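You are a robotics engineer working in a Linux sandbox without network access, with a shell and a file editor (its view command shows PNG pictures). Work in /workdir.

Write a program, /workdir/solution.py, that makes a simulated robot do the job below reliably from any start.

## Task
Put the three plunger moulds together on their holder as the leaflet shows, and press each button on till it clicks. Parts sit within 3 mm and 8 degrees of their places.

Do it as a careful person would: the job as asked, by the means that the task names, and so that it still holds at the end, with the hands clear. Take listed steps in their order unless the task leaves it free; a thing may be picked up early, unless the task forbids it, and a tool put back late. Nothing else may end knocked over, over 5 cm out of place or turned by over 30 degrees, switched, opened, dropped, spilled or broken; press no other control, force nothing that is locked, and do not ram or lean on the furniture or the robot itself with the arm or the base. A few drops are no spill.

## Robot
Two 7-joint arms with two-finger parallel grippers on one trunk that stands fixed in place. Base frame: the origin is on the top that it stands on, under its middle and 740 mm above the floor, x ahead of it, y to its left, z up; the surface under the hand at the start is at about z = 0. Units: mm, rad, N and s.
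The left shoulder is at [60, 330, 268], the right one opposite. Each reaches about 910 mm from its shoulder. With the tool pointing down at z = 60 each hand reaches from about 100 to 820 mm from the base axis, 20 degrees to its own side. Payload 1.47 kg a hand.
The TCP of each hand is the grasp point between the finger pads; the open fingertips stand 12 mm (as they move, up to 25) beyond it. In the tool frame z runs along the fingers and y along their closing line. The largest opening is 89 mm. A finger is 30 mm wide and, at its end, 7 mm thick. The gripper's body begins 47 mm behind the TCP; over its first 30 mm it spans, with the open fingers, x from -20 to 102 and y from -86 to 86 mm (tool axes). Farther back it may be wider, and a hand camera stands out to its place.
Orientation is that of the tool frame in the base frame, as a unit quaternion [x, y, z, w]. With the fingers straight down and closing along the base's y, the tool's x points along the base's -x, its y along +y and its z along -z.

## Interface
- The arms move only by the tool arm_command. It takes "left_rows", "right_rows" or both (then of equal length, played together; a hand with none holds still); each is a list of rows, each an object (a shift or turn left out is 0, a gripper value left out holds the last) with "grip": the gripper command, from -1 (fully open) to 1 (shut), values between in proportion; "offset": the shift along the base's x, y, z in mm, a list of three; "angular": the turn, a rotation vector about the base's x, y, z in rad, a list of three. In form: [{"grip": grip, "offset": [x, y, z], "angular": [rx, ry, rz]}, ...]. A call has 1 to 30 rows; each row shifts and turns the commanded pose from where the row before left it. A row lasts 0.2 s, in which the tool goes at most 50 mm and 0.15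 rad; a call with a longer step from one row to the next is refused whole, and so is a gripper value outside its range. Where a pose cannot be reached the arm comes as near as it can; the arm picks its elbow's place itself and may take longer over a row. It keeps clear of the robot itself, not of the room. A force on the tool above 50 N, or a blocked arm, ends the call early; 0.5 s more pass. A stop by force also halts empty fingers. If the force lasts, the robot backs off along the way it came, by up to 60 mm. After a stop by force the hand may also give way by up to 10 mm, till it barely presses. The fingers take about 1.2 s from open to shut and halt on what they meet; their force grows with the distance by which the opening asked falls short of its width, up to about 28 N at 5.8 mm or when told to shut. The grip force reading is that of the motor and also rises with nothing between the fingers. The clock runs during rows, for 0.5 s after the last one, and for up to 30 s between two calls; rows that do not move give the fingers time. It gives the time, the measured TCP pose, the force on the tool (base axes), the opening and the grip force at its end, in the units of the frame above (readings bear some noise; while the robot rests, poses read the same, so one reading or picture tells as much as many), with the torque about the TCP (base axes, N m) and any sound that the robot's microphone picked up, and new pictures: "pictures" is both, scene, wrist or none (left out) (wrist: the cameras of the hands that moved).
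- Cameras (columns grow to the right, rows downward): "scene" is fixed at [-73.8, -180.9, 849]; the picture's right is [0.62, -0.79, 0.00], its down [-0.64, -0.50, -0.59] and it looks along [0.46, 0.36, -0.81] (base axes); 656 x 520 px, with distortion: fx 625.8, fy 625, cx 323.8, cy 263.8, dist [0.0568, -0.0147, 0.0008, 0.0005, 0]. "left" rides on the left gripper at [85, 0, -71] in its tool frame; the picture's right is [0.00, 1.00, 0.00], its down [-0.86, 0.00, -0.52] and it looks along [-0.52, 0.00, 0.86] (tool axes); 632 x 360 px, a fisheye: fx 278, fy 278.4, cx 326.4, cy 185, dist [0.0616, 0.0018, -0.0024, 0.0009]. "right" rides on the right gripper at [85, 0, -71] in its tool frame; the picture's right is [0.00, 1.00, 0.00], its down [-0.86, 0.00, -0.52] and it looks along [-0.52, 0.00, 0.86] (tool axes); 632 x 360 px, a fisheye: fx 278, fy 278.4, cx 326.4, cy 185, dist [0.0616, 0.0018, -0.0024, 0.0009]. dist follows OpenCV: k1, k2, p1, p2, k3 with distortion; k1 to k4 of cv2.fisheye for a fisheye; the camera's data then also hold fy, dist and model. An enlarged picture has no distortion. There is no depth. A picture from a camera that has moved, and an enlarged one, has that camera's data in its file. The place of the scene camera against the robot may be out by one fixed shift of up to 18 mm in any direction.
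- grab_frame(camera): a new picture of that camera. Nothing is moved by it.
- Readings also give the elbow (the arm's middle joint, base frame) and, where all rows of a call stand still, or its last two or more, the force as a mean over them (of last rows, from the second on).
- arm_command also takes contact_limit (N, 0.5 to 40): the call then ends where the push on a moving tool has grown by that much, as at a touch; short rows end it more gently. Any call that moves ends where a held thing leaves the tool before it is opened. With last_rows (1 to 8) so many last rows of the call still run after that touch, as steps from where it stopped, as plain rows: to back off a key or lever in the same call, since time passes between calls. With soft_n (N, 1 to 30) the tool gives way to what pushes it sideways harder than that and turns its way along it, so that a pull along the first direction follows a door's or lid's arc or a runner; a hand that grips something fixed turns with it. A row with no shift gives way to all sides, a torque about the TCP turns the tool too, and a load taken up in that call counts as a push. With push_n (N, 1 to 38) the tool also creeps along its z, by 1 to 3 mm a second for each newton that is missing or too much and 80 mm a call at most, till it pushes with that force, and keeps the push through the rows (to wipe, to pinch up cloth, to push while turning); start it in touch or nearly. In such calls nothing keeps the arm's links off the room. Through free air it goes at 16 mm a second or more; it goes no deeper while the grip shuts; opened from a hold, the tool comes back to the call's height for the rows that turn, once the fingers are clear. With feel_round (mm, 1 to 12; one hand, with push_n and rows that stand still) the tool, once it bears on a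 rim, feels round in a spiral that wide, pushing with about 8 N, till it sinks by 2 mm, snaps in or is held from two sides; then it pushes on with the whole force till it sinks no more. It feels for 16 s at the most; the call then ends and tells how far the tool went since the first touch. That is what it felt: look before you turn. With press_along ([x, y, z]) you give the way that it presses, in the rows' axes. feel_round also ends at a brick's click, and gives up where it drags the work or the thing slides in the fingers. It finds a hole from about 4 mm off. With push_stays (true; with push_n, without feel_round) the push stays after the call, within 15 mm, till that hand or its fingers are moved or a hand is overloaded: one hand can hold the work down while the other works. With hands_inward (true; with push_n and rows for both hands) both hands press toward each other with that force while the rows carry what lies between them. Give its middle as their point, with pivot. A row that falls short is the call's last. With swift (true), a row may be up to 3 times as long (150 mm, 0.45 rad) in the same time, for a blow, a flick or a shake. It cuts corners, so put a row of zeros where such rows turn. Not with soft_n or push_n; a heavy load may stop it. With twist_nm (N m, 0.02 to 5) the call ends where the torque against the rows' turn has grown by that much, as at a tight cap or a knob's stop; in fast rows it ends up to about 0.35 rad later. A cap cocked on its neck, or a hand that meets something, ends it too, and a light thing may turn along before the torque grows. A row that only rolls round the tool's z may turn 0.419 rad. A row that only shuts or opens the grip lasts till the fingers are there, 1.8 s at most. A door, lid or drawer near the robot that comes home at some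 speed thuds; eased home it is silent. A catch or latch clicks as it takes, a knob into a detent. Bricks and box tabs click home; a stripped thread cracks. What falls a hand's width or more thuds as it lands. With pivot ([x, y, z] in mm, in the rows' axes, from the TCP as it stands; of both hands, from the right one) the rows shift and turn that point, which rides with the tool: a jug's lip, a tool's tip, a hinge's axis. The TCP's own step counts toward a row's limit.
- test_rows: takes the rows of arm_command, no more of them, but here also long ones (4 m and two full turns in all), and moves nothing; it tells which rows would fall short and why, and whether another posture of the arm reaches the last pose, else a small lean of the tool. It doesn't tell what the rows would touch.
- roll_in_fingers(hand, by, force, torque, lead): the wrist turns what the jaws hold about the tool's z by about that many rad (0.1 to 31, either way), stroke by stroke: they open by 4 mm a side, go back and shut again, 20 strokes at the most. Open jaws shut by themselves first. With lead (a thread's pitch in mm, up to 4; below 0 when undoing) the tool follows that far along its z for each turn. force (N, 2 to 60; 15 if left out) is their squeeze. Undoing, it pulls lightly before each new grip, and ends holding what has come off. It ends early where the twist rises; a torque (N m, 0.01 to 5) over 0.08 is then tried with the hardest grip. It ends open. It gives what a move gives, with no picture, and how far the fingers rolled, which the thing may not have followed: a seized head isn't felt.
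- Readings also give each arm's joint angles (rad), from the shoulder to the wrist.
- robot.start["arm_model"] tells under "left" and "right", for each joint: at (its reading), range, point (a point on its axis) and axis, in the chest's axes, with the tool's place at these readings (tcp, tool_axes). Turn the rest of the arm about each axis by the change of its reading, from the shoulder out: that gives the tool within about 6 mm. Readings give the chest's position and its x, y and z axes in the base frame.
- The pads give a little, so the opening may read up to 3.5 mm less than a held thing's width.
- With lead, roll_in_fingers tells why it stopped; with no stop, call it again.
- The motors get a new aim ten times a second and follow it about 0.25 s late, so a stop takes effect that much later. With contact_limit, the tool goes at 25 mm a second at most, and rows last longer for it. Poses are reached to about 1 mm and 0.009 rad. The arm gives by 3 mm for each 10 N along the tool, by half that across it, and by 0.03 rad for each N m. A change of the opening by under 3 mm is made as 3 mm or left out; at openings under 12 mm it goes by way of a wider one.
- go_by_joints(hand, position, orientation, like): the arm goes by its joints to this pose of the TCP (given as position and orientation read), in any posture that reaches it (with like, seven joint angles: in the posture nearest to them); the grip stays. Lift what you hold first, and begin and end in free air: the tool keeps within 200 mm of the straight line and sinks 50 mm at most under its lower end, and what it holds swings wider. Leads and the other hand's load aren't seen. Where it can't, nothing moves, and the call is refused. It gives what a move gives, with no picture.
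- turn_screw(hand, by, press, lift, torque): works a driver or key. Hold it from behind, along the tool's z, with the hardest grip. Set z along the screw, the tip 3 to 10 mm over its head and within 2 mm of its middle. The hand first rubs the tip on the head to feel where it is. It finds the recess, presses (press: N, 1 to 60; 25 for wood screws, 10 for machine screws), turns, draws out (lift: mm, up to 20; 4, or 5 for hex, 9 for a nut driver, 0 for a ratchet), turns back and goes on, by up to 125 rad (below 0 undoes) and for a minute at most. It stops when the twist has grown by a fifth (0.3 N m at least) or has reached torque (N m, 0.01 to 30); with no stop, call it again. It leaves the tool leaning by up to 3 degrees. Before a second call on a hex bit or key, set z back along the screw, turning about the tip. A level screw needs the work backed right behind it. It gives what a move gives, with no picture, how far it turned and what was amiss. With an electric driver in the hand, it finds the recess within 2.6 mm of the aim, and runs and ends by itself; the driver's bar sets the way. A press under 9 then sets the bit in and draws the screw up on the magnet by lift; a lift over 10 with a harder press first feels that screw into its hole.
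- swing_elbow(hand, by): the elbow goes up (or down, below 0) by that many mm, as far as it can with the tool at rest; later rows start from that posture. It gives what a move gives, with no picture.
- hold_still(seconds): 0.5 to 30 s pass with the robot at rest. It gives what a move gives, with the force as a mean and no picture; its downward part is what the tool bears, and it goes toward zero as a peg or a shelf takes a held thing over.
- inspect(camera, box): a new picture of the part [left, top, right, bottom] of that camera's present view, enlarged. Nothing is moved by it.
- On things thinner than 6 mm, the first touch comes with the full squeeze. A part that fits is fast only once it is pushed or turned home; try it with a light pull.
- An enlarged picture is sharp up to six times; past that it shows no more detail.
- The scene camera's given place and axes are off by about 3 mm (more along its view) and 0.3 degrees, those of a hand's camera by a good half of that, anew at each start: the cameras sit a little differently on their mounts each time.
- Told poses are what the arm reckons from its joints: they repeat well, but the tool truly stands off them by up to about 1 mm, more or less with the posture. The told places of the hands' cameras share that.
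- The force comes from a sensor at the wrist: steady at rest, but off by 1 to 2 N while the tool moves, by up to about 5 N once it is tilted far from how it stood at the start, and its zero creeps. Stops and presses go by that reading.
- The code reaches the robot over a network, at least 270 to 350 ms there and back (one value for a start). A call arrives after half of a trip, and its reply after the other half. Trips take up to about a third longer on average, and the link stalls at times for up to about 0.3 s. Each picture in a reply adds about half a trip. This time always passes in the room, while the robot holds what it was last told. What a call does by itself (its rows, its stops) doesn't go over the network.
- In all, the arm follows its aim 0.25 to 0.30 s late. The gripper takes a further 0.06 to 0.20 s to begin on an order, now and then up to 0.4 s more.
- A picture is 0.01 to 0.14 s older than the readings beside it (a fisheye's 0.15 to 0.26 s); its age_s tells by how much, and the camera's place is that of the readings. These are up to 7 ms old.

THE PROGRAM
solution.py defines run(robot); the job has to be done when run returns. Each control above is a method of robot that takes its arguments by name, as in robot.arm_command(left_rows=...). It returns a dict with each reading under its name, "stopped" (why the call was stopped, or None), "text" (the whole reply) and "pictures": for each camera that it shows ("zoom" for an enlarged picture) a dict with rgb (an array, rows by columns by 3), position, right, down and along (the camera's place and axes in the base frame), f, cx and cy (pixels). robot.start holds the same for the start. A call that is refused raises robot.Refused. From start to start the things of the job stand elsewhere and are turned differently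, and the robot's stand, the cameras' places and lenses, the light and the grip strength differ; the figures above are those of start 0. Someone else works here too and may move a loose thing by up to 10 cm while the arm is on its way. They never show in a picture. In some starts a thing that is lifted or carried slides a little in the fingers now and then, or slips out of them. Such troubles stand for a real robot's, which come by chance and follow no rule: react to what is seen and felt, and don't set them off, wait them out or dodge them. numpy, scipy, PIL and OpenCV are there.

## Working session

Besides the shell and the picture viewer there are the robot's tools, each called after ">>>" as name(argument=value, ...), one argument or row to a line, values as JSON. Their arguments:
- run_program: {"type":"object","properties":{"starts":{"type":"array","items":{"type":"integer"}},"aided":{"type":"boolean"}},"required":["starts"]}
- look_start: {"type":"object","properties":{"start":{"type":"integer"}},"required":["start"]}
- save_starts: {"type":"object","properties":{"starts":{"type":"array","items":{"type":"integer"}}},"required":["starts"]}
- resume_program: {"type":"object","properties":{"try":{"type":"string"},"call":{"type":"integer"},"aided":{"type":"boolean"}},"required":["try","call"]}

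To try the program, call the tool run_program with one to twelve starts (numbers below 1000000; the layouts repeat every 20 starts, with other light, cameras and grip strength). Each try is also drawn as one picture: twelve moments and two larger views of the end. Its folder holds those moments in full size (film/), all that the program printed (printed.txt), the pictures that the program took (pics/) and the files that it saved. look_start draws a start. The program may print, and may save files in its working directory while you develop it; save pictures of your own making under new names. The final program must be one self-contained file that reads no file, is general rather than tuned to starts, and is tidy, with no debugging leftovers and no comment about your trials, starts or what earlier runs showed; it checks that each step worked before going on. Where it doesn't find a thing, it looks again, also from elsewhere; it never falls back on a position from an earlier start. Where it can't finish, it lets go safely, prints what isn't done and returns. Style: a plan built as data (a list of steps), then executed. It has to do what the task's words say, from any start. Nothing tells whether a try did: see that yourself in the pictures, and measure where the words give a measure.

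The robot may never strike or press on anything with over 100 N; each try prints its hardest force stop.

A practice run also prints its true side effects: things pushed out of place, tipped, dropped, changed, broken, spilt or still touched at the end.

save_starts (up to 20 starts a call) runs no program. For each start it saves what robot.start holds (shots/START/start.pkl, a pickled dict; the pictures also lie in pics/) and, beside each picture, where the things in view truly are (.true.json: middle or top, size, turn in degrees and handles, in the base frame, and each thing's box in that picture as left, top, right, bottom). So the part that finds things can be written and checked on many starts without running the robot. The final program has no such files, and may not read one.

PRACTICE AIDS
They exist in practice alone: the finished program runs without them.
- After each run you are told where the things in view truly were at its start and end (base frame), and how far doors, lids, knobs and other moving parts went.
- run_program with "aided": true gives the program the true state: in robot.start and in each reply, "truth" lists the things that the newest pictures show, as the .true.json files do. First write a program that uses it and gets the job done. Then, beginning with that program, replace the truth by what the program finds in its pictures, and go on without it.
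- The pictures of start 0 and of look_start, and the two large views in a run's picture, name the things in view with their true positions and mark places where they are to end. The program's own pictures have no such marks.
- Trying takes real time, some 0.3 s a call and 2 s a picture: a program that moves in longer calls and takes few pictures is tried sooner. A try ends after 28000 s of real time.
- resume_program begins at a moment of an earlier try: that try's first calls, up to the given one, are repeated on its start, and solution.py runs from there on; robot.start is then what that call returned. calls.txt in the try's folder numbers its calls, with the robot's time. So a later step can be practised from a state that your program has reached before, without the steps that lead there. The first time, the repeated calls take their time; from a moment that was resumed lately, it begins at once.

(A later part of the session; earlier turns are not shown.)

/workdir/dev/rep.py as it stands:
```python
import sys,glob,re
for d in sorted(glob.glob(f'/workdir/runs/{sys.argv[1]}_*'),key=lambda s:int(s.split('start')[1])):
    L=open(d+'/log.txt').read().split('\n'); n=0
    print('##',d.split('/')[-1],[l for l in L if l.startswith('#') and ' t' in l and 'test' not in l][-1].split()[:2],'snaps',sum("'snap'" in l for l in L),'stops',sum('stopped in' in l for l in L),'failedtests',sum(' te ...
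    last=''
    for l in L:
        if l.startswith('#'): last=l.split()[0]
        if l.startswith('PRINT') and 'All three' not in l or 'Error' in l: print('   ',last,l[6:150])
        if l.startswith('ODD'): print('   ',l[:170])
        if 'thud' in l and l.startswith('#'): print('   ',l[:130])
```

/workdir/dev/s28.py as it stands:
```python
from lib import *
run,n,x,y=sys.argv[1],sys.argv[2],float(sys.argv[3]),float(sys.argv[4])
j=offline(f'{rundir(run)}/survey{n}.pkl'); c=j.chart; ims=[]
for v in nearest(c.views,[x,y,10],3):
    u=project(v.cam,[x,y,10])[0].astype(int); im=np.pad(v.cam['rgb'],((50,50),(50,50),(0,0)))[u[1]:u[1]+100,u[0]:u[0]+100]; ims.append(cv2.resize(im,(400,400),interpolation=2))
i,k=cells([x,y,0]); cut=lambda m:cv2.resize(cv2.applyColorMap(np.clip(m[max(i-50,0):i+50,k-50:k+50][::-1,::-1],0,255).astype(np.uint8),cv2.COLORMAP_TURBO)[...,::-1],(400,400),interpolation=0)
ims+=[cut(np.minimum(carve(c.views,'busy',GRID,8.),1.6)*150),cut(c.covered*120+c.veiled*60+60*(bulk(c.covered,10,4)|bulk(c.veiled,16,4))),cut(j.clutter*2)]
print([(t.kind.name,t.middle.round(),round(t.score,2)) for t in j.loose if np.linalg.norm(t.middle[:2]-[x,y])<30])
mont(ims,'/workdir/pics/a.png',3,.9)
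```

>>> run_program(
  starts=[140,141,142,143,146,149,151,152,154,155,157,158],
  aided=true,
)

```text
start 140: the program ran to its end; ended at 458 s after 277 calls; force stops 0; side effects: none; picture: runs/023_start140/film.png
truly, at the start (base frame, mm): round stamp middle [340.0, 365.0, 32.0], turned -35.0 degrees; round mould cup middle [431.0, 3.0, 15.0], turned 162.0 degrees; mould spring middle [70.0, 226.0, 10.0], turned -170.0 degrees; square stamp middle [460.0, 303.0, 32.0], turned -176.0 degrees; square mould cup middle [234.0, 36.0, 15.0], turned -37.0 degrees; mould spring middle [287.0, 143.0, 10.0], turned -127.0 degrees; hexagon stamp middle [159.0, 63.0, 32.0], turned 14.0 degrees; hexagon mould cup middle [413.0, 204.0, 15.0], turned 88.0 degrees; mould spring middle [69.0, 86.0, 10.0], turned 9.0 degrees; mould button middle [435.0, 103.0, 8.0], turned -148.0 degrees; mould button middle [263.0, 193.0, 8.0], turned -82.0 degrees; mould button middle [316.0, -27.0, 8.0], turned -133.0 degrees; leaflet middle [622.0, 140.0, 133.0], turned -90.0 degrees; press die middle [343.0, -190.0, 4.0], turned -90.0 degrees; press barrel middle [433.0, -240.0, 44.0], turned -90.0 degrees
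truly, at the end (base frame, mm): round stamp middle [344.0, 216.0, 42.0], turned -27.0 degrees; round mould cup middle [344.0, 216.0, 30.0], turned 168.0 degrees; mould spring middle [344.0, 64.0, 55.0], turned -149.0 degrees; square stamp middle [343.0, 140.0, 42.0], turned 180.0 degrees; square mould cup middle [344.0, 140.0, 30.0], turned -90.0 degrees; mould spring middle [344.0, 141.0, 55.0], turned -98.0 degrees; hexagon stamp middle [344.0, 64.0, 42.0], turned 30.0 degrees; hexagon mould cup middle [344.0, 64.0, 30.0], turned 29.0 degrees; mould spring middle [343.0, 216.0, 55.0], turned 9.0 degrees; mould button middle [344.0, 216.0, 74.0], turned -155.0 degrees; mould button middle [344.0, 64.0, 74.0], turned -65.0 degrees; mould button middle [343.0, 140.0, 74.0], turned -122.0 degrees; leaflet middle [622.0, -390.0, 133.0], turned -90.0 degrees; press piston middle [338.0, -505.0, 35.0], turned -90.0 degrees; press barrel middle [433.0, -240.0, 44.0], turned -90.0 degrees; press die middle [343.0, -265.0, 4.0], turned -90.0 degrees

start 141: the program ran to its end; ended at 524 s after 309 calls; force stops 0; side effects: none; picture: runs/023_start141/film.png
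truly, at the start (base frame, mm): round stamp middle [411.0, 297.0, 32.0], turned 0.0 degrees; round mould cup middle [75.0, 56.0, 15.0], turned 10.0 degrees; mould spring middle [436.0, 16.0, 10.0], turned -1.0 degrees; square stamp middle [96.0, 228.0, 32.0], turned 161.0 degrees; square mould cup middle [158.0, 133.0, 15.0], turned -52.0 degrees; mould spring middle [446.0, -122.0, 10.0], turned -154.0 degrees; hexagon stamp middle [435.0, 226.0, 32.0], turned -96.0 degrees; hexagon mould cup middle [496.0, -55.0, 15.0], turned -25.0 degrees; mould spring middle [205.0, 74.0, 10.0], turned -149.0 degrees; mould button middle [419.0, 393.0, 8.0], turned -31.0 degrees; mould button middle [404.0, 112.0, 8.0], turned -91.0 degrees; mould button middle [241.0, 124.0, 8.0], turned 70.0 degrees; leaflet middle [603.0, 211.0, 133.0], turned -91.0 degrees; press die middle [343.0, -190.0, 4.0], turned -90.0 degrees; press barrel middle [433.0, -240.0, 44.0], turned -90.0 degrees; press die middle [258.0, -190.0, 4.0], turned -90.0 degrees
truly, at the end (base frame, mm): round stamp middle [343.0, 216.0, 42.0], turned 8.0 degrees; round mould cup middle [343.0, 216.0, 30.0], turned 3.0 degrees; mould spring middle [343.0, 139.0, 55.0], turned -6.0 degrees; square stamp middle [344.0, 140.0, 42.0], turned -180.0 degrees; square mould cup middle [343.0, 140.0, 30.0], turned 0.0 degrees; mould spring middle [343.0, 63.0, 55.0], turned -154.0 degrees; hexagon stamp middle [343.0, 64.0, 42.0], turned -90.0 degrees; hexagon mould cup middle [343.0, 63.0, 30.0], turned -30.0 degrees; mould spring middle [344.0, 215.0, 55.0], turned -152.0 degrees; mould button middle [344.0, 140.0, 74.0], turned -35.0 degrees; mould button middle [343.0, 216.0, 74.0], turned -97.0 degrees; mould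 button middle [343.0, 64.0, 74.0], turned 72.0 degrees; leaflet middle [622.0, -390.0, 133.0], turned -90.0 degrees; press piston middle [338.0, -505.0, 35.0], turned -90.0 degrees; press barrel middle [433.0, -240.0, 44.0], turned -90.0 degrees; press die middle [343.0, -265.0, 4.0], turned -90.0 degrees

start 142: the program ran to its end; ended at 421 s after 263 calls; force stops 0; side effects: none; picture: runs/023_start142/film.png
truly, at the start (base frame, mm): round stamp middle [410.0, 32.0, 32.0], turned 78.0 degrees; round mould cup middle [261.0, -102.0, 15.0], turned 163.0 degrees; mould spring middle [182.0, 116.0, 10.0], turned 5.0 degrees; square stamp middle [439.0, 99.0, 32.0], turned 84.0 degrees; square mould cup middle [234.0, 87.0, 15.0], turned 110.0 degrees; mould spring middle [334.0, 223.0, 10.0], turned -122.0 degrees; hexagon stamp middle [281.0, 240.0, 32.0], turned -158.0 degrees; hexagon mould cup middle [220.0, -40.0, 15.0], turned -83.0 degrees; mould spring middle [340.0, 262.0, 10.0], turned -71.0 degrees; mould button middle [393.0, 181.0, 8.0], turned 59.0 degrees; mould button middle [470.0, -47.0, 8.0], turned 70.0 degrees; mould button middle [484.0, -242.0, 8.0], turned 124.0 degrees; leaflet middle [624.0, 31.0, 133.0], turned -90.0 degrees; press die middle [343.0, -290.0, 4.0], turned -90.0 degrees; press barrel middle [433.0, -340.0, 44.0], turned -90.0 degrees; press die middle [258.0, -290.0, 4.0], turned -90.0 degrees
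truly, at the end (base frame, mm): round stamp middle [343.0, 116.0, 42.0], turned 86.0 degrees; round mould cup middle [343.0, 115.0, 30.0], turned 172.0 degrees; mould spring middle [343.0, 116.0, 55.0], turned 87.0 degrees; square stamp middle [343.0, 40.0, 42.0], turned 90.0 degrees; square mould cup middle [343.0, 39.0, 30.0], turned 90.0 degrees; mould spring middle [342.0, -37.0, 55.0], turned -145.0 degrees; hexagon stamp middle [342.0, -36.0, 42.0], turned -150.0 degrees; hexagon mould cup middle [343.0, -37.0, 30.0], turned -90.0 degrees; mould spring middle [343.0, 40.0, 55.0], turned -67.0 degrees; mould button middle [342.0, -36.0, 74.0], turned 37.0 degrees; mould button middle [343.0, 40.0, 74.0], turned 84.0 degrees; mould button middle [343.0, 116.0, 74.0], turned 116.0 degrees; leaflet middle [622.0, -490.0, 133.0], turned -90.0 degrees; press piston middle [338.0, -605.0, 35.0], turned -90.0 degrees; press barrel middle [433.0, -340.0, 44.0], turned -90.0 degrees; press die middle [343.0, -365.0, 4.0], turned -90.0 degrees

start 143: the program ran to its end; ended at 441 s after 265 calls; force stops 0; side effects: none; picture: runs/023_start143/film.png
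truly, at the start (base frame, mm): round stamp middle [443.0, -54.0, 32.0], turned -28.0 degrees; round mould cup middle [225.0, -18.0, 15.0], turned 93.0 degrees; mould spring middle [343.0, -123.0, 10.0], turned -143.0 degrees; square stamp middle [469.0, 125.0, 32.0], turned 81.0 degrees; square mould cup middle [133.0, 21.0, 15.0], turned -133.0 degrees; mould spring middle [280.0, -11.0, 10.0], turned -126.0 degrees; hexagon stamp middle [271.0, 169.0, 32.0], turned 99.0 degrees; hexagon mould cup middle [442.0, -204.0, 15.0], turned -171.0 degrees; mould spring middle [205.0, 97.0, 10.0], turned -178.0 degrees; mould button middle [238.0, -136.0, 8.0], turned 152.0 degrees; mould button middle [352.0, -181.0, 8.0], turned -121.0 degrees; mould button middle [410.0, 215.0, 8.0], turned -89.0 degrees; leaflet middle [621.0, 18.0, 133.0], turned -91.0 degrees; press die middle [343.0, -290.0, 4.0], turned -90.0 degrees; press barrel middle [433.0, -340.0, 44.0], turned -90.0 degrees; press die middle [258.0, -290.0, 4.0], turned -90.0 degrees
truly, at the end (base frame, mm): round mould cup middle [343.0, 116.0, 30.0], turned 116.0 degrees; mould spring middle [343.0, 41.0, 55.0], turned -148.0 degrees; square stamp middle [344.0, 40.0, 42.0], turned 90.0 degrees; square mould cup middle [343.0, 41.0, 30.0], turned 90.0 degrees; mould spring middle [343.0, 115.0, 55.0], turned -67.0 degrees; hexagon stamp middle [342.0, -36.0, 42.0], turned 90.0 degrees; hexagon mould cup middle [343.0, -36.0, 30.0], turned -150.0 degrees; mould spring middle [343.0, -36.0, 55.0], turned -168.0 degrees; mould button middle [342.0, -36.0, 74.0], turned 144.0 degrees; mould button middle [344.0, 40.0, 74.0], turned -122.0 degrees; mould button middle [344.0, 116.0, 74.0], turned -80.0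 degrees; leaflet middle [622.0, -490.0, 133.0], turned -90.0 degrees; press piston middle [338.0, -605.0, 35.0], turned -90.0 degrees; press barrel middle [433.0, -340.0, 44.0], turned -90.0 degrees; press die middle [343.0, -365.0, 4.0], turned -90.0 degrees; press ring middle [253.0, -365.0, 11.0], turned -60.0 degrees

start 146: the program ran to its end; ended at 580 s after 344 calls; force stops 0; side effects: none; picture: runs/023_start146/film.png
truly, at the start (base frame, mm): round stamp middle [423.0, 135.0, 32.0], turned -39.0 degrees; round mould cup middle [180.0, 25.0, 15.0], turned -74.0 degrees; mould spring middle [422.0, 59.0, 10.0], turned 109.0 degrees; square stamp middle [378.0, 308.0, 32.0], turned -101.0 degrees; square mould cup middle [446.0, -214.0, 15.0], turned 136.0 degrees; mould spring middle [366.0, -71.0, 10.0], turned 122.0 degrees; hexagon stamp middle [242.0, 16.0, 32.0], turned -164.0 degrees; hexagon mould cup middle [138.0, -96.0, 15.0], turned -111.0 degrees; mould spring middle [239.0, -56.0, 10.0], turned -142.0 degrees; mould button middle [292.0, 357.0, 8.0], turned 80.0 degrees; mould button middle [340.0, 248.0, 8.0], turned -115.0 degrees; mould button middle [415.0, 199.0, 8.0], turned 59.0 degrees; leaflet middle [621.0, 76.0, 133.0], turned -90.0 degrees; press barrel middle [433.0, -290.0, 44.0], turned -90.0 degrees; press die middle [343.0, -240.0, 4.0], turned -90.0 degrees; press die middle [258.0, -240.0, 4.0], turned -90.0 degrees
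truly, at the end (base frame, mm): round stamp middle [343.0, 166.0, 42.0], turned -39.0 degrees; round mould cup middle [95.0, 42.0, 15.0], turned -68.0 degrees; mould spring middle [422.0, 59.0, 10.0], turned 109.0 degrees; square stamp middle [343.0, 91.0, 42.0], turned -90.0 degrees; square mould cup middle [446.0, -214.0, 15.0], turned 136.0 degrees; mould spring middle [366.0, -71.0, 10.0], turned 122.0 degrees; hexagon stamp middle [343.0, 15.0, 42.0], turned -150.0 degrees; hexagon mould cup middle [138.0, -96.0, 15.0], turned -111.0 degrees; mould spring middle [239.0, -56.0, 10.0], turned -142.0 degrees; mould button middle [292.0, 357.0, 8.0], turned 80.0 degrees; mould button middle [340.0, 248.0, 8.0], turned -115.0 degrees; mould button middle [415.0, 199.0, 8.0], turned 59.0 degrees; leaflet middle [622.0, -440.0, 133.0], turned -90.0 degrees; press piston middle [338.0, -555.0, 35.0], turned -90.0 degrees; press barrel middle [433.0, -290.0, 44.0], turned -90.0 degrees; press die middle [343.0, -315.0, 4.0], turned -90.0 degrees
Not done: put the round cup over its stamp; put the square c

start 149: the program ran to its end; ended at 489 s after 297 calls; force stops 0; side effects: none; picture: runs/023_start149/film.png
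truly, at the start (base frame, mm): round stamp middle [249.0, 268.0, 32.0], turned -92.0 degrees; round mould cup middle [242.0, -81.0, 15.0], turned -141.0 degrees; mould spring middle [363.0, 110.0, 10.0], turned -14.0 degrees; square stamp middle [190.0, 36.0, 32.0], turned 141.0 degrees; square mould cup middle [324.0, -136.0, 15.0], turned 155.0 degrees; mould spring middle [159.0, 93.0, 10.0], turned 71.0 degrees; hexagon stamp middle [369.0, 208.0, 32.0], turned -49.0 degrees; hexagon mould cup middle [378.0, -67.0, 15.0], turned -90.0 degrees; mould spring middle [404.0, 150.0, 10.0], turned 90.0 degrees; mould button middle [385.0, -193.0, 8.0], turned 8.0 degrees; mould button middle [237.0, -157.0, 8.0], turned 132.0 degrees; mould button middle [368.0, 61.0, 8.0], turned 44.0 degrees; leaflet middle [572.0, 90.0, 133.0], turned -90.0 degrees; press barrel middle [383.0, -290.0, 44.0], turned -90.0 degrees; press die middle [293.0, -240.0, 4.0], turned -90.0 degrees
truly, at the end (base frame, mm): round stamp middle [294.0, 166.0, 42.0], turned -97.0 degrees; round mould cup middle [293.0, 165.0, 30.0], turned -146.0 degrees; mould spring middle [293.0, 13.0, 55.0], turned -15.0 degrees; square stamp middle [294.0, 89.0, 42.0], turned 180.0 degrees; square mould cup middle [294.0, 90.0, 30.0], turned 180.0 degrees; mould spring middle [294.0, 165.0, 55.0], turned 75.0 degrees; hexagon stamp middle [293.0, 14.0, 42.0], turned -31.0 degrees; hexagon mould cup middle [293.0, 13.0, 30.0], turned -90.0 degrees; mould spring middle [294.0, 89.0, 55.0], turned 90.0 degrees; mould button middle [294.0, 166.0, 74.0], turned 3.0 degrees; mould button middle [294.0, 89.0, 74.0], turned 131.0 degrees; mould button middle [293.0, 14.0, 74.0], turned 34.0 degrees; leaflet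 middle [572.0, -440.0, 133.0], turned -90.0 degrees; press piston middle [288.0, -555.0, 35.0], turned -90.0 degrees; press barrel middle [383.0, -290.0, 44.0], turned -90.0 degrees; press die middle [293.0, -315.0, 4.0], turned -90.0 degrees

start 151: the program ran to its end; ended at 423 s after 266 calls; force stops 0; side effects: none; picture: runs/023_start151/film.png
truly, at the start (base frame, mm): round stamp middle [289.0, -145.0, 32.0], turned 85.0 degrees; round mould cup middle [279.0, 109.0, 15.0], turned -165.0 degrees; mould spring middle [232.0, 136.0, 10.0], turned 176.0 degrees; square stamp middle [481.0, 117.0, 32.0], turned -6.0 degrees; square mould cup middle [394.0, -174.0, 15.0], turned -154.0 degrees; mould spring middle [334.0, 312.0, 10.0], turned 157.0 degrees; hexagon stamp middle [465.0, 236.0, 32.0], turned 157.0 degrees; hexagon mould cup middle [188.0, -23.0, 15.0], turned 128.0 degrees; mould spring middle [440.0, -67.0, 10.0], turned -140.0 degrees; mould button middle [193.0, 43.0, 8.0], turned -154.0 degrees; mould button middle [221.0, -98.0, 8.0], turned 158.0 degrees; mould button middle [427.0, -22.0, 8.0], turned 104.0 degrees; leaflet middle [617.0, 7.0, 133.0], turned -90.0 degrees; press barrel middle [433.0, -340.0, 44.0], turned -90.0 degrees; press die middle [343.0, -290.0, 4.0], turned -90.0 degrees; press die middle [258.0, -290.0, 4.0], turned -90.0 degrees
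truly, at the end (base frame, mm): round mould cup middle [343.0, 115.0, 30.0], turned -96.0 degrees; mould spring middle [342.0, -36.0, 55.0], turned 178.0 degrees; square stamp middle [343.0, 39.0, 42.0], turned 0.0 degrees; square mould cup middle [342.0, 39.0, 30.0], turned -180.0 degrees; mould spring middle [341.0, 39.0, 55.0], turned 159.0 degrees; hexagon stamp middle [343.0, -36.0, 42.0], turned 150.0 degrees; hexagon mould cup middle [342.0, -37.0, 30.0], turned 150.0 degrees; mould spring middle [342.0, 116.0, 55.0], turned -138.0 degrees; mould button middle [343.0, -36.0, 74.0], turned -160.0 degrees; mould button middle [343.0, 39.0, 74.0], turned 157.0 degrees; mould button middle [343.0, 116.0, 74.0], turned 97.0 degrees; leaflet middle [622.0, -490.0, 133.0], turned -90.0 degrees; press piston middle [338.0, -605.0, 35.0], turned -90.0 degrees; press barrel middle [433.0, -340.0, 44.0], turned -90.0 degrees; press die middle [343.0, -365.0, 4.0], turned -90.0 degrees; press ring middle [253.0, -365.0, 11.0], turned -60.0 degrees

start 152: the program ran to its end; ended at 410 s after 265 calls; force stops 0; side effects: none; picture: runs/023_start152/film.png
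truly, at the start (base frame, mm): round stamp middle [192.0, 80.0, 32.0], turned -36.0 degrees; round mould cup middle [241.0, 7.0, 15.0], turned -97.0 degrees; mould spring middle [257.0, 121.0, 10.0], turned 162.0 degrees; square stamp middle [331.0, 237.0, 32.0], turned 168.0 degrees; square mould cup middle [387.0, -196.0, 15.0], turned 109.0 degrees; mould spring middle [489.0, 99.0, 10.0], turned 86.0 degrees; hexagon stamp middle [237.0, -194.0, 32.0], turned 151.0 degrees; hexagon mould cup middle [429.0, 76.0, 15.0], turned 60.0 degrees; mould spring middle [274.0, 69.0, 10.0], turned 104.0 degrees; mould button middle [418.0, -45.0, 8.0], turned 67.0 degrees; mould button middle [202.0, -71.0, 8.0], turned 15.0 degrees; mould button middle [289.0, -94.0, 8.0], turned -72.0 degrees; leaflet middle [622.0, 40.0, 133.0], turned -90.0 degrees; press barrel middle [433.0, -340.0, 44.0], turned -90.0 degrees; press die middle [343.0, -290.0, 4.0], turned -90.0 degrees; press die middle [258.0, -290.0, 4.0], turned -90.0 degrees
truly, at the end (base frame, mm): round stamp middle [344.0, 116.0, 42.0], turned -28.0 degrees; round mould cup middle [344.0, 117.0, 30.0], turned -105.0 degrees; mould spring middle [344.0, 117.0, 55.0], turned 169.0 degrees; square stamp middle [344.0, 40.0, 42.0], turned 180.0 degrees; square mould cup middle [343.0, 41.0, 30.0], turned 90.0 degrees; mould spring middle [344.0, 40.0, 55.0], turned 115.0 degrees; hexagon stamp middle [344.0, -36.0, 42.0], turned 150.0 degrees; hexagon mould cup middle [343.0, -36.0, 30.0], turned 30.0 degrees; mould spring middle [344.0, -36.0, 55.0], turned 171.0 degrees; mould button middle [344.0, 116.0, 74.0], turned 64.0 degrees; mould button middle [344.0, -36.0, 74.0], turned 3.0 degrees; mould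 button middle [344.0, 40.0, 74.0], turned -58.0 degrees; leaflet middle [622.0, -490.0, 133.0], turned -90.0 degrees; press piston middle [338.0, -605.0, 35.0], turned -90.0 degrees; press barrel middle [433.0, -340.0, 44.0], turned -90.0 degrees; press die middle [343.0, -365.0, 4.0], turned -90.0 degrees

start 154: the program ran to its end; ended at 519 s after 341 calls; force stops 0; side effects: none; picture: runs/023_start154/film.png
truly, at the start (base frame, mm): round stamp middle [121.0, 115.0, 32.0], turned 161.0 degrees; round mould cup middle [469.0, 26.0, 15.0], turned -95.0 degrees; mould spring middle [201.0, 192.0, 10.0], turned -22.0 degrees; square stamp middle [407.0, 311.0, 32.0], turned 146.0 degrees; square mould cup middle [272.0, -118.0, 15.0], turned -14.0 degrees; mould spring middle [69.0, 210.0, 10.0], turned -87.0 degrees; hexagon stamp middle [238.0, 366.0, 32.0], turned -110.0 degrees; hexagon mould cup middle [250.0, 153.0, 15.0], turned -91.0 degrees; mould spring middle [431.0, 212.0, 10.0], turned -113.0 degrees; mould button middle [246.0, 281.0, 8.0], turned -120.0 degrees; mould button middle [214.0, 30.0, 8.0], turned 111.0 degrees; mould button middle [482.0, 80.0, 8.0], turned 97.0 degrees; leaflet middle [624.0, 113.0, 133.0], turned -91.0 degrees; press die middle [343.0, -240.0, 4.0], turned -90.0 degrees; press barrel middle [433.0, -290.0, 44.0], turned -90.0 degrees
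truly, at the end (base frame, mm): round stamp middle [343.0, 165.0, 42.0], turned 159.0 degrees; round mould cup middle [343.0, 165.0, 30.0], turned -64.0 degrees; mould spring middle [343.0, 164.0, 55.0], turned -27.0 degrees; square stamp middle [343.0, 90.0, 42.0], turned -180.0 degrees; square mould cup middle [343.0, 91.0, 30.0], turned 0.0 degrees; mould spring middle [343.0, 92.0, 55.0], turned -102.0 degrees; hexagon stamp middle [342.0, 14.0, 42.0], turned -90.0 degrees; hexagon mould cup middle [342.0, 14.0, 30.0], turned -91.0 degrees; mould spring middle [342.0, 14.0, 55.0], turned -108.0 degrees; mould button middle [343.0, 165.0, 74.0], turned -121.0 degrees; mould button middle [342.0, 14.0, 74.0], turned 108.0 degrees; mould button middle [343.0, 90.0, 74.0], turned 132.0 degrees; leaflet middle [622.0, -440.0, 133.0], turned -90.0 degrees; press piston middle [338.0, -555.0, 35.0], turned -90.0 degrees; press barrel middle [433.0, -290.0, 44.0], turned -90.0 degrees; press die middle [343.0, -315.0, 4.0], turned -90.0 degrees

start 155: the program ran to its end; ended at 427 s after 268 calls; force stops 0; side effects: none; picture: runs/023_start155/film.png
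truly, at the start (base frame, mm): round stamp middle [239.0, 192.0, 32.0], turned -1.0 degrees; round mould cup middle [433.0, 45.0, 15.0], turned -172.0 degrees; mould spring middle [122.0, -107.0, 10.0], turned 172.0 degrees; square stamp middle [197.0, 117.0, 32.0], turned -124.0 degrees; square mould cup middle [63.0, -98.0, 15.0], turned -44.0 degrees; mould spring middle [292.0, -91.0, 10.0], turned -34.0 degrees; hexagon stamp middle [235.0, -163.0, 32.0], turned 177.0 degrees; hexagon mould cup middle [299.0, -231.0, 15.0], turned 3.0 degrees; mould spring middle [456.0, 135.0, 10.0], turned -110.0 degrees; mould button middle [254.0, 80.0, 8.0], turned 75.0 degrees; mould button middle [341.0, -148.0, 8.0], turned -64.0 degrees; mould button middle [410.0, -92.0, 8.0], turned -91.0 degrees; leaflet middle [608.0, 48.0, 133.0], turned -91.0 degrees; press die middle [343.0, -290.0, 4.0], turned -90.0 degrees; press barrel middle [433.0, -340.0, 44.0], turned -90.0 degrees; press die middle [258.0, -290.0, 4.0], turned -90.0 degrees
truly, at the end (base frame, mm): round stamp middle [342.0, 116.0, 42.0], turned 7.0 degrees; round mould cup middle [342.0, 116.0, 30.0], turned -165.0 degrees; mould spring middle [344.0, 41.0, 55.0], turned 164.0 degrees; square stamp middle [343.0, 40.0, 42.0], turned 180.0 degrees; square mould cup middle [343.0, 40.0, 30.0], turned -90.0 degrees; mould spring middle [343.0, 115.0, 55.0], turned -14.0 degrees; hexagon stamp middle [344.0, -36.0, 42.0], turned 150.0 degrees; hexagon mould cup middle [344.0, -36.0, 30.0], turned 28.0 degrees; mould spring middle [344.0, -36.0, 55.0], turned -115.0 degrees; mould button middle [344.0, -36.0, 74.0], turned 83.0 degrees; mould button middle [343.0, 40.0, 74.0], turned -65.0 degrees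; mould button middle [342.0, 116.0, 74.0], turned -98.0 degrees; leaflet middle [622.0, -490.0, 133.0], turned -90.0 degrees; press piston middle [338.0, -605.0, 35.0], turned -90.0 degrees; press barrel middle [433.0, -340.0, 44.0], turned -90.0 degrees; press die middle [343.0, -365.0, 4.0], turned -90.0 degrees

start 157: the program ran to its end; ended at 534 s after 350 calls; force stops 0; side effects: none; picture: runs/023_start157/film.png
truly, at the start (base frame, mm): round stamp middle [249.0, 173.0, 32.0], turned -14.0 degrees; round mould cup middle [448.0, -44.0, 15.0], turned 64.0 degrees; mould spring middle [475.0, 266.0, 10.0], turned -174.0 degrees; square stamp middle [303.0, 215.0, 32.0], turned -20.0 degrees; square mould cup middle [218.0, -168.0, 15.0], turned -9.0 degrees; mould spring middle [295.0, 305.0, 10.0], turned -33.0 degrees; hexagon stamp middle [167.0, 75.0, 32.0], turned -53.0 degrees; hexagon mould cup middle [414.0, -212.0, 15.0], turned 94.0 degrees; mould spring middle [345.0, 315.0, 10.0], turned -101.0 degrees; mould button middle [475.0, -159.0, 8.0], turned 120.0 degrees; mould button middle [275.0, -74.0, 8.0], turned -29.0 degrees; mould button middle [389.0, 196.0, 8.0], turned -147.0 degrees; leaflet middle [622.0, 40.0, 133.0], turned -90.0 degrees; press barrel middle [433.0, -340.0, 44.0], turned -90.0 degrees; press die middle [343.0, -290.0, 4.0], turned -90.0 degrees; press die middle [258.0, -290.0, 4.0], turned -90.0 degrees
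truly, at the end (base frame, mm): round stamp middle [342.0, 116.0, 42.0], turned 23.0 degrees; round mould cup middle [342.0, 116.0, 30.0], turned 72.0 degrees; mould spring middle [342.0, 115.0, 55.0], turned -179.0 degrees; square stamp middle [342.0, 40.0, 42.0], turned 0.0 degrees; square mould cup middle [342.0, 40.0, 30.0], turned 1.0 degrees; mould spring middle [342.0, 40.0, 55.0], turned -18.0 degrees; hexagon stamp middle [343.0, -36.0, 42.0], turned -30.0 degrees; hexagon mould cup middle [343.0, -37.0, 30.0], turned 30.0 degrees; mould spring middle [343.0, -37.0, 55.0], turned -103.0 degrees; mould button middle [342.0, 116.0, 74.0], turned 142.0 degrees; mould button middle [343.0, -36.0, 74.0], turned 9.0 degrees; mould button middle [342.0, 40.0, 74.0], turned -133.0 degrees; leaflet middle [622.0, -490.0, 133.0], turned -90.0 degrees; press piston middle [338.0, -605.0, 35.0], turned -90.0 degrees; press barrel middle [433.0, -340.0, 44.0], turned -90.0 degrees; press die middle [343.0, -365.0, 4.0], turned -90.0 degrees

start 158: the program ran to its end; ended at 449 s after 322 calls; force stops 0; side effects: none; picture: runs/023_start158/film.png
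truly, at the start (base frame, mm): round stamp middle [422.0, 32.0, 32.0], turned -71.0 degrees; round mould cup middle [406.0, 159.0, 15.0], turned 8.0 degrees; mould spring middle [202.0, 157.0, 10.0], turned -15.0 degrees; square stamp middle [372.0, 296.0, 32.0], turned 54.0 degrees; square mould cup middle [423.0, -83.0, 15.0], turned -37.0 degrees; mould spring middle [443.0, 79.0, 10.0], turned -147.0 degrees; hexagon stamp middle [183.0, 284.0, 32.0], turned 135.0 degrees; hexagon mould cup middle [349.0, -169.0, 15.0], turned -90.0 degrees; mould spring middle [432.0, -168.0, 10.0], turned -40.0 degrees; mould button middle [308.0, -69.0, 8.0], turned 46.0 degrees; mould button middle [455.0, 122.0, 8.0], turned -4.0 degrees; mould button middle [467.0, 197.0, 8.0], turned 49.0 degrees; leaflet middle [611.0, 32.0, 133.0], turned -92.0 degrees; press barrel middle [433.0, -290.0, 44.0], turned -90.0 degrees; press die middle [343.0, -240.0, 4.0], turned -90.0 degrees; press die middle [258.0, -240.0, 4.0], turned -90.0 degrees
truly, at the end (base frame, mm): round stamp middle [343.0, 166.0, 42.0], turned -72.0 degrees; round mould cup middle [343.0, 166.0, 30.0], turned -38.0 degrees; mould spring middle [343.0, 15.0, 55.0], turned -4.0 degrees; square stamp middle [343.0, 90.0, 42.0], turned 90.0 degrees; square mould cup middle [343.0, 90.0, 30.0], turned 0.0 degrees; mould spring middle [344.0, 90.0, 55.0], turned -156.0 degrees; hexagon stamp middle [343.0, 14.0, 42.0], turned 30.0 degrees; hexagon mould cup middle [343.0, 14.0, 30.0], turned -90.0 degrees; mould spring middle [343.0, 166.0, 55.0], turned -42.0 degrees; mould button middle [343.0, 14.0, 74.0], turned 43.0 degrees; mould button middle [343.0, 166.0, 74.0], turned -4.0 degrees; mould button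 middle [343.0, 90.0, 74.0], turned 39.0 degrees; leaflet middle [622.0, -440.0, 133.0], turned -90.0 degrees; press piston middle [338.0, -555.0, 35.0], turned -90.0 degrees; press barrel middle [433.0, -290.0, 44.0], turned -90.0 degrees; press die middle [343.0, -315.0, 4.0], turned -90.0 degrees
```

```bash
cd /workdir; python dev/rep.py 023 | cut -c1-130; grep "^SURVEY" runs/023_start146/log.txt | cut -c1-150; grep -A12 "^== round cup" runs/023_start146/log.txt | grep "^==\|test\|grasp" | cut -c1-230 | sed -n 7,22p; cd dev; python s28.py 023_start146 4 95 42
```

```text
## 023_start140 ['#277', 't458'] snaps 3 stops 0 failedtests 7 surveys 1
## 023_start141 ['#309', 't524'] snaps 3 stops 2 failedtests 8 surveys 2
    #84 To set the hexagon stamp in its seat: stopped in row 9 (left hand): the held thing left the tool; the commanded pose is no
## 023_start142 ['#263', 't421'] snaps 3 stops 0 failedtests 0 surveys 1
## 023_start143 ['#265', 't441'] snaps 3 stops 1 failedtests 0 surveys 1
## 023_start146 ['#344', 't580'] snaps 0 stops 0 failedtests 0 surveys 10
    #67 To set the hexagon stamp in its seat: there is no hexagon stamp where one was seen.
    #112 To put the round cup over its stamp: there is no round cup where one was seen.
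    #141 To put the round cup over its stamp: there is no round cup where one was seen.
    #168 To put the round cup over its stamp: there is no clear way to take the round cup.
    #196 To put the round cup over its stamp: there is no round cup where one was seen.
    #225 To put the round cup over its stamp: there is no clear way to take the round cup.
    #255 To put the round cup over its stamp: there is no round cup where one was seen.
    #286 To put the round cup over its stamp: there is no round cup where one was seen.
    #316 To put the round cup over its stamp: there is no clear way to take the round cup.
    #344 Not done: put the round cup over its stamp; put the square cup over its stamp; put the hexagon cup over its stamp; put a 
## 023_start149 ['#297', 't489'] snaps 3 stops 2 failedtests 0 surveys 2
    #162 To put a spring on the square mould: the spring has moved.
## 023_start151 ['#266', 't423'] snaps 3 stops 2 failedtests 0 surveys 1
## 023_start152 ['#265', 't410'] snaps 3 stops 1 failedtests 0 surveys 1
## 023_start154 ['#341', 't518'] snaps 3 stops 0 failedtests 39 surveys 2
    #223 To put a spring on the hexagon mould: the spring has moved.
## 023_start155 ['#268', 't427'] snaps 3 stops 1 failedtests 0 surveys 1
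## 023_start157 ['#350', 't534'] snaps 3 stops 0 failedtests 48 surveys 2
    #164 To put a spring on the square mould: the spring has moved.
## 023_start158 ['#322', 't448'] snaps 3 stops 1 failedtests 49 surveys 1
SURVEY [343.2  89.4  -1.4  89.8   0. ] square cup(445,-214;0)0.55 hexagon cup(138,-96;0)0.47 square stamp(377,308;0)0.33 round stamp(423,133;0)0.46 bu
SURVEY [343.2  89.4  -1.4  89.8   0. ] square cup(445,-215;0)0.52 hexagon cup(138,-96;0)0.47 round cup(181,24;0)0.34 round stamp(240,15;0)0.30 button(
SURVEY [343.2  89.4  -1.4  89.8   0. ] square cup(445,-214;0)0.58 hexagon cup(138,-96;0)0.46 hexagon cup(96,40;0)0.30 button(415,197;0)0.84 button(292
SURVEY [343.2  89.4  -1.4  89.8   0. ] square cup(445,-214;0)0.53 hexagon cup(138,-96;0)0.47 round cup(96,41;0)0.43 button(292,356;0)0.82 spring(366,-
SURVEY [343.2  89.4  -1.4  89.8   0. ] square cup(445,-214;0)0.54 hexagon cup(138,-96;0)0.47 round cup(96,40;0)0.44 button(292,356;0)0.79 spring(366,-
SURVEY [343.2  89.4  -1.4  89.8   0. ] square cup(445,-214;0)0.57 hexagon cup(138,-96;0)0.48 round cup(96,40;0)0.45 button(414,197;0)0.84 button(292,3
SURVEY [343.2  89.4  -1.4  89.8   0. ] square cup(445,-214;0)0.52 hexagon cup(138,-96;0)0.48 round cup(96,41;0)0.46 button(292,356;0)0.80 spring(366,-
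SURVEY [343.2  89.4  -1.4  89.8   0. ] square cup(445,-214;0)0.51 hexagon cup(138,-96;0)0.48 round cup(96,41;0)0.47 button(292,356;0)0.80 spring(366,-
SURVEY [343.2  89.4  -1.4  89.8   0. ] square cup(446,-214;0)0.58 hexagon cup(138,-96;0)0.47 round cup(96,40;0)0.42 button(292,356;0)0.81 button(414,1
SURVEY [343.2  89.4  -1.4  89.8   0. ] square cup(445,-214;0)0.52 hexagon cup(138,-96;0)0.47 round cup(96,40;0)0.42 button(292,356;0)0.82 spring(366,-
== round cup [96.1 41.2 13.9]
#186 test ok
== round cup [416. 198.  15.]
#195 test ok
   grasp left price 0.3 w 37.4 (yaw -195 pitch 0) (yaw -225 pitch -0)  cpu 46
== round cup [96.  40.8 14. ]
#224 test ok
   grasp left price 8.7 w 37.4 (yaw -195 pitch -15) (yaw -165 pitch -15)  cpu 53
== round cup [94.4 41.7 12.3]
#244 test ok
== round cup [ 342. -316.   15.]
#254 test ok
   grasp right price 4.2 w 37.4 (yaw -60 pitch 0) (yaw -75 pitch -0)  cpu 60
== round cup [340. 248.  15.]
#285 test ok
   grasp left price 1.3 w 37.4 (yaw -120 pitch 0) (yaw -135 pitch -0)  cpu 66
[('hexagon cup', array([97., 40., 14.]), 0.31)]
```

View /workdir/pics/a.png

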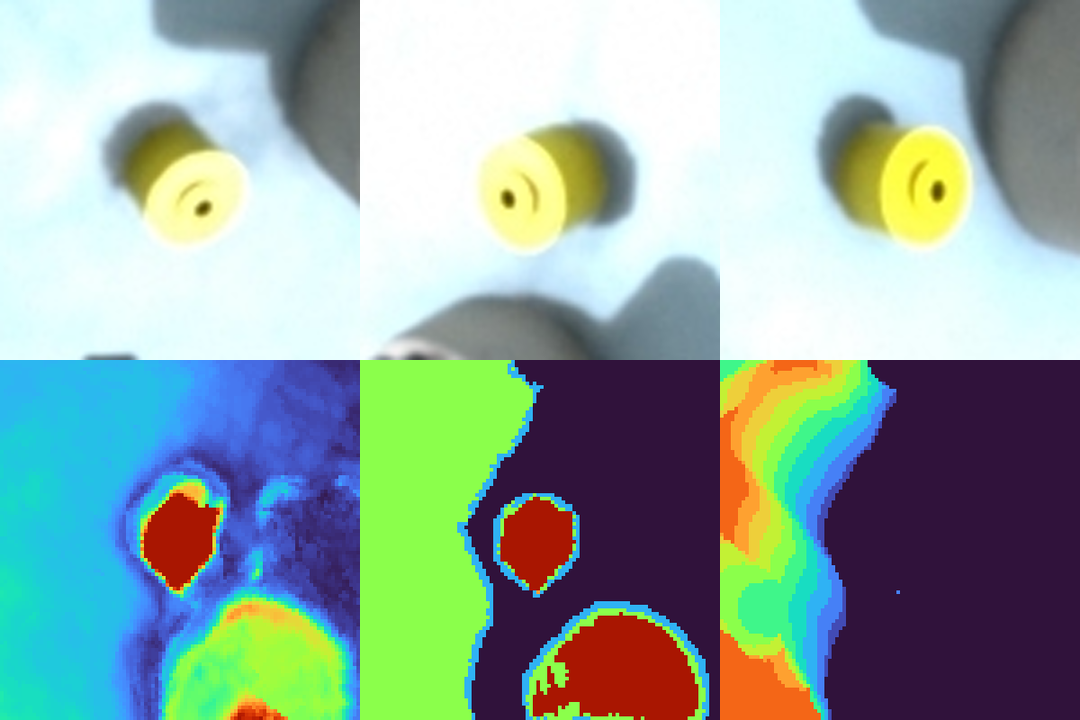

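```bash
cd /workdir && ls && wc -l src/*.py && cat build.sh && cat src/00_head.py src/10_shapes.py
```

```text
build.sh
dev
mont.py
pics
runs
shots
solution.py
src
start0
truth.py
   64 src/00_head.py
  149 src/10_shapes.py
   79 src/20_fit.py
  267 src/30_scene.py
  206 src/40_arm.py
  115 src/45_grasps.py
  391 src/50_job.py
 1271 total
#!/bin/sh
cd /workdir
if [ "$1" = final ]; then cat src/*.py > solution.py; else cat src/*.py dev/spy.py $1 > solution.py; fi
python -c "import ast;ast.parse(open('solution.py').read())" && wc -l solution.py
"""Assemble the three plunger moulds on their holder: stamps, cups, springs, buttons.

Lengths are in mm and angles in degrees, in the robot's base frame unless said otherwise.
"""
from collections import Counter, namedtuple
from contextlib import suppress
from dataclasses import dataclass
from functools import lru_cache
from itertools import islice
from operator import itemgetter

import cv2
import numpy as np
from scipy import ndimage
from scipy.spatial.transform import Rotation


# ---------------------------------------------------------------- geometry

UP = np.array([0.0, 0.0, 1.0])


def unit(v):
    return v / (np.linalg.norm(v, axis=-1, keepdims=True) + 1e-12)


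def wrap(angle, period=360.0):
    return (angle + period / 2) % period - period / 2


def frame(at=(0, 0, 0), yaw=0.0, pitch=0.0):
    """A rigid pose as a 4x4 matrix: pitched about y, then turned about z."""
    pose = np.eye(4)
    pose[:3, :3] = Rotation.from_euler("yz", [pitch, yaw], degrees=True).as_matrix()
    pose[:3, 3] = at
    return pose


def apply(pose, points):
    return np.asarray(points, float) @ pose[:3, :3].T + pose[:3, 3]


def bearing(v):
    return float(np.degrees(np.arctan2(v[1], v[0])))


def tilt(pose):
    return float(np.degrees(np.arccos(np.clip(pose[2, 2], -1, 1))))


def project(cam, points):
    """The pixels of base-frame points in a picture."""
    rel = np.atleast_2d(points) - cam["position"]
    x, y, z = rel @ cam["right"], rel @ cam["down"], rel @ cam["along"]
    if cam.get("model") == "fisheye":
        r = np.hypot(x, y) + 1e-9
        angle = np.arctan2(r, z)
        scale = angle * np.polyval([*cam["dist"][::-1], 1], angle ** 2) / r
    else:
        scale = 1 / np.maximum(z, 1e-6)
    return np.stack([cam["f"] * x * scale + cam["cx"],
                     cam.get("fy", cam["f"]) * y * scale + cam["cy"]], axis=-1) - 0.5


# ---------------------------------------------------------------- the parts

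ROUND = 48


def turned(sides, profile, shift=0.0, stretch=0.0):
    """Corner rings and face normals of a convex piece; its profile lists (apothem, height)."""
    turn = 2 * np.pi * np.arange(sides) / sides
    out = np.c_[np.cos(turn), np.sin(turn)]
    corner = np.c_[np.cos(turn + np.pi / sides), np.sin(turn + np.pi / sides)] / np.cos(np.pi / sides)
    rings = [np.c_[r * corner + np.sign(corner) * [stretch, 0] + [shift, 0], np.full(sides, z)] for r, z in profile]
    bands = [unit(np.c_[out * (z1 - z0), np.full(sides, r0 - r1)])
             for (r0, z0), (r1, z1) in zip(profile, profile[1:])]
    lid = np.tile(UP, (sides, 1))
    return rings, [-lid, *bands, lid]


def box(xs, ys, zs):
    rings, faces = turned(4, [(1, z) for z in sorted(zs)])
    return [ring * [np.ptp(xs) / 2, np.ptp(ys) / 2, 1] + [np.mean(xs), np.mean(ys), 0] for ring in rings], faces


def mouth(sides, apothem, height, shift=0.0, facing=UP):
    """The rim of a hole in a level face, as a line with the normals on its two sides."""
    ring = turned(sides, [(apothem, height)], shift)[0][0] + 0.05 * facing
    return [(np.vstack([ring, ring[:1]]), [facing] * sides, [-facing] * sides)]


def coil(inner, outer, wire, turns, height):
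    """The four edges of a square wire, wound to the right with its end turns closed."""
    wound = np.linspace(0, turns, 16 * turns + 1)
    out = np.c_[np.cos(2 * np.pi * wound), np.sin(2 * np.pi * wound), 0 * wound]
    rise = np.interp(wound, [0, 1, turns - 1, turns], [0, 1.1 * wire, height - 2.1 * wire, height - wire])
    return [(radius * out + np.outer(rise + above, UP), outward * unit(out[1:] + out[:-1]), [upward * UP] * len(out))
            for radius, outward in ((inner, -1), (outer, 1)) for above, upward in ((0, -1), (wire, 1))]


def hides(solid, eye, points):
    """Which points lie behind a convex solid, given by its faces' normals and offsets."""
    normals, offsets = solid
    at_eye, at_points = normals @ eye - offsets, points @ normals.T - offsets
    crossing = at_eye / (at_eye - at_points + 1e-12)
    enters = np.where(at_eye > 0, np.where(at_points < 0, crossing, 2), 0).max(axis=1)
    leaves = np.where((at_eye <= 0) & (at_points > 0), crossing, 1).min(axis=1)
    return enters < leaves - 1e-4


class Shape:
    """A body as points along its edges: those of convex solids, and further lines."""

    def __init__(self, solids=(), lines=(), spacing=1.2):
        self.solids, self.spacing, self.rows = [], spacing, []
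        self.corners = [np.vstack(corners) for corners, _ in solids]
        for corners, faces in solids:
            for k, ring in enumerate(corners):
                for i in range(len(ring)):
                    below, above = faces[k][i], faces[k + 1][i]
                    self.add(ring[i - 1], ring[i], below, above, below @ above < 0.85, len(self.solids))
                    if k:
                        beside = faces[k][(i + 1) % len(ring)]
                        self.add(corners[k - 1][i], ring[i], below, beside, len(ring) < ROUND, len(self.solids))
            normals = np.vstack(faces)
            self.solids.append((normals, (normals * np.vstack(corners[:1] + corners)).sum(axis=1)))
        for line, faces_a, faces_b in lines:
            for start, end, face_a, face_b in zip(line, line[1:], faces_a, faces_b):
                self.add(start, end, face_a, face_b, True, -1)
        self.points, self.tangents, self.face_a, self.face_b, self.sharp, self.owner = map(np.array, zip(*self.rows))
        self.radius = np.linalg.norm(self.points[:, :2], axis=1).max()
        self.height = self.points[:, 2].max()

    def add(self, start, end, *about):
        count = max(1, round(np.linalg.norm(end - start) / self.spacing))
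        self.rows += [(start + (end - start) * (i + 0.5) / count, unit(end - start), *about) for i in range(count)]

    def outline(self, eye):
        """How plainly each edge point shows from an eye given in the body's frame."""
        front_a = ((eye - self.points) * self.face_a).sum(axis=1) > 0
        front_b = ((eye - self.points) * self.face_b).sum(axis=1) > 0
        weights = np.where(front_a != front_b, 1.0, 0.3 * (front_a & self.sharp))
        for index, solid in enumerate(self.solids):
            others = np.flatnonzero((weights > 0) & (self.owner != index))
            weights[others] *= ~hides(solid, eye, self.points[others] + 0.02 * UP)
        return weights


Seat = namedtuple("Seat", "name sides offset colour")
SEATS = [Seat("round", ROUND, 76.0, "yellow"), Seat("square", 4, 0.0, "pink"), Seat("hexagon", 6, -76.0, "green")]
HOLDER = Shape([turned(4, [(29.8, 0), (29.8, 10)], stretch=88.2)]
               + [turned(seat.sides, [(22, 10), (22, 15)], seat.offset) for seat in SEATS],
               [line for seat in SEATS for line in mouth(seat.sides, 17, 15, seat.offset)], spacing=2.0)


def resting(shape, lean, core, roll=0.0):
    """A toppled shape's pose on the table, with the point of its axis at height core over the origin."""
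    pose = frame(pitch=lean) @ frame(-core * UP, roll)
    return frame(-UP * apply(pose, shape.points)[:, 2].min()) @ pose


@dataclass(frozen=True, eq=False)
class Kind:
    """A sort of part: how it looks, how it is held, and where it sits in its mould."""
    name: str
    colour: str
    shape: Shape
    rests: list             # the poses in which it may lie after a fall
    convincing: float       # least score of its shape in a close-up
    hold: float             # height of the fingertips over its underside
    level: float            # height of its underside in the finished mould
    entry: float            # height of its underside where it first meets the mould
    period: float = 0.0     # turn after which it fits its place again; 0 if any turn will do
    pattern: float = 0.0    # turn after which it looks the same again
    rod: float = 0.0        # thickness of the rod by which it is held, if it has one


def stamp_for(seat):
    period = 360 / seat.sides * (seat.sides < ROUND)
    shape = Shape([turned(seat.sides, [(14.2, 0), (15, 0.8), (15, 10), (13, 12)]),
                   turned(ROUND, [(4, 12), (4, 62), (2.5, 64)])])
    return Kind(seat.name + " stamp", "white", shape, [resting(shape, 102, 7)], 0.38,
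                hold=32.0, level=10.0, entry=15.0, period=period, pattern=period, rod=8.0)


def cup_for(seat):
    period = 360 / seat.sides * (seat.sides < ROUND)
    shape = Shape([turned(seat.sides, [(18.7, 0), (18.7, 25)]), turned(ROUND, [(9.05, 25), (9.05, 30)])],
                  mouth(ROUND, 4.75, 30) + mouth(seat.sides, 16.9, 0, facing=-UP))
    return Kind(seat.name + " cup", seat.colour, shape, [resting(shape, lean, 13) for lean in (90, 180)],
                0.48 if period else 0.56, hold=8.0, level=15.0, entry=74.0, period=period, pattern=period)


def spring():
    shape = Shape(lines=coil(6.02, 6.74, 1.05, 8, 20), spacing=2.5)
    return Kind("spring", "steel", shape, [resting(shape, 90, 10, roll) for roll in (0, 180)], 0.41,
                hold=6.0, level=45.0, entry=74.0, pattern=360.0)


def button():
    shape = Shape([turned(ROUND, [(8.35, 0), (11.3, 7.2), (11.75, 12.25), (10.7, 15.7)])],
                  mouth(ROUND, 5.6, 0, facing=-UP))
    return Kind("button", "orange", shape, [resting(shape, lean, 9) for lean in (65, 88, 180)], 0.7,
                hold=4.0, level=66.0, entry=74.0)


STAMPS = {seat: stamp_for(seat) for seat in SEATS}
CUPS = {seat: cup_for(seat) for seat in SEATS}
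SPRING, BUTTON = spring(), button()
KINDS = [*STAMPS.values(), *CUPS.values(), SPRING, BUTTON]
```

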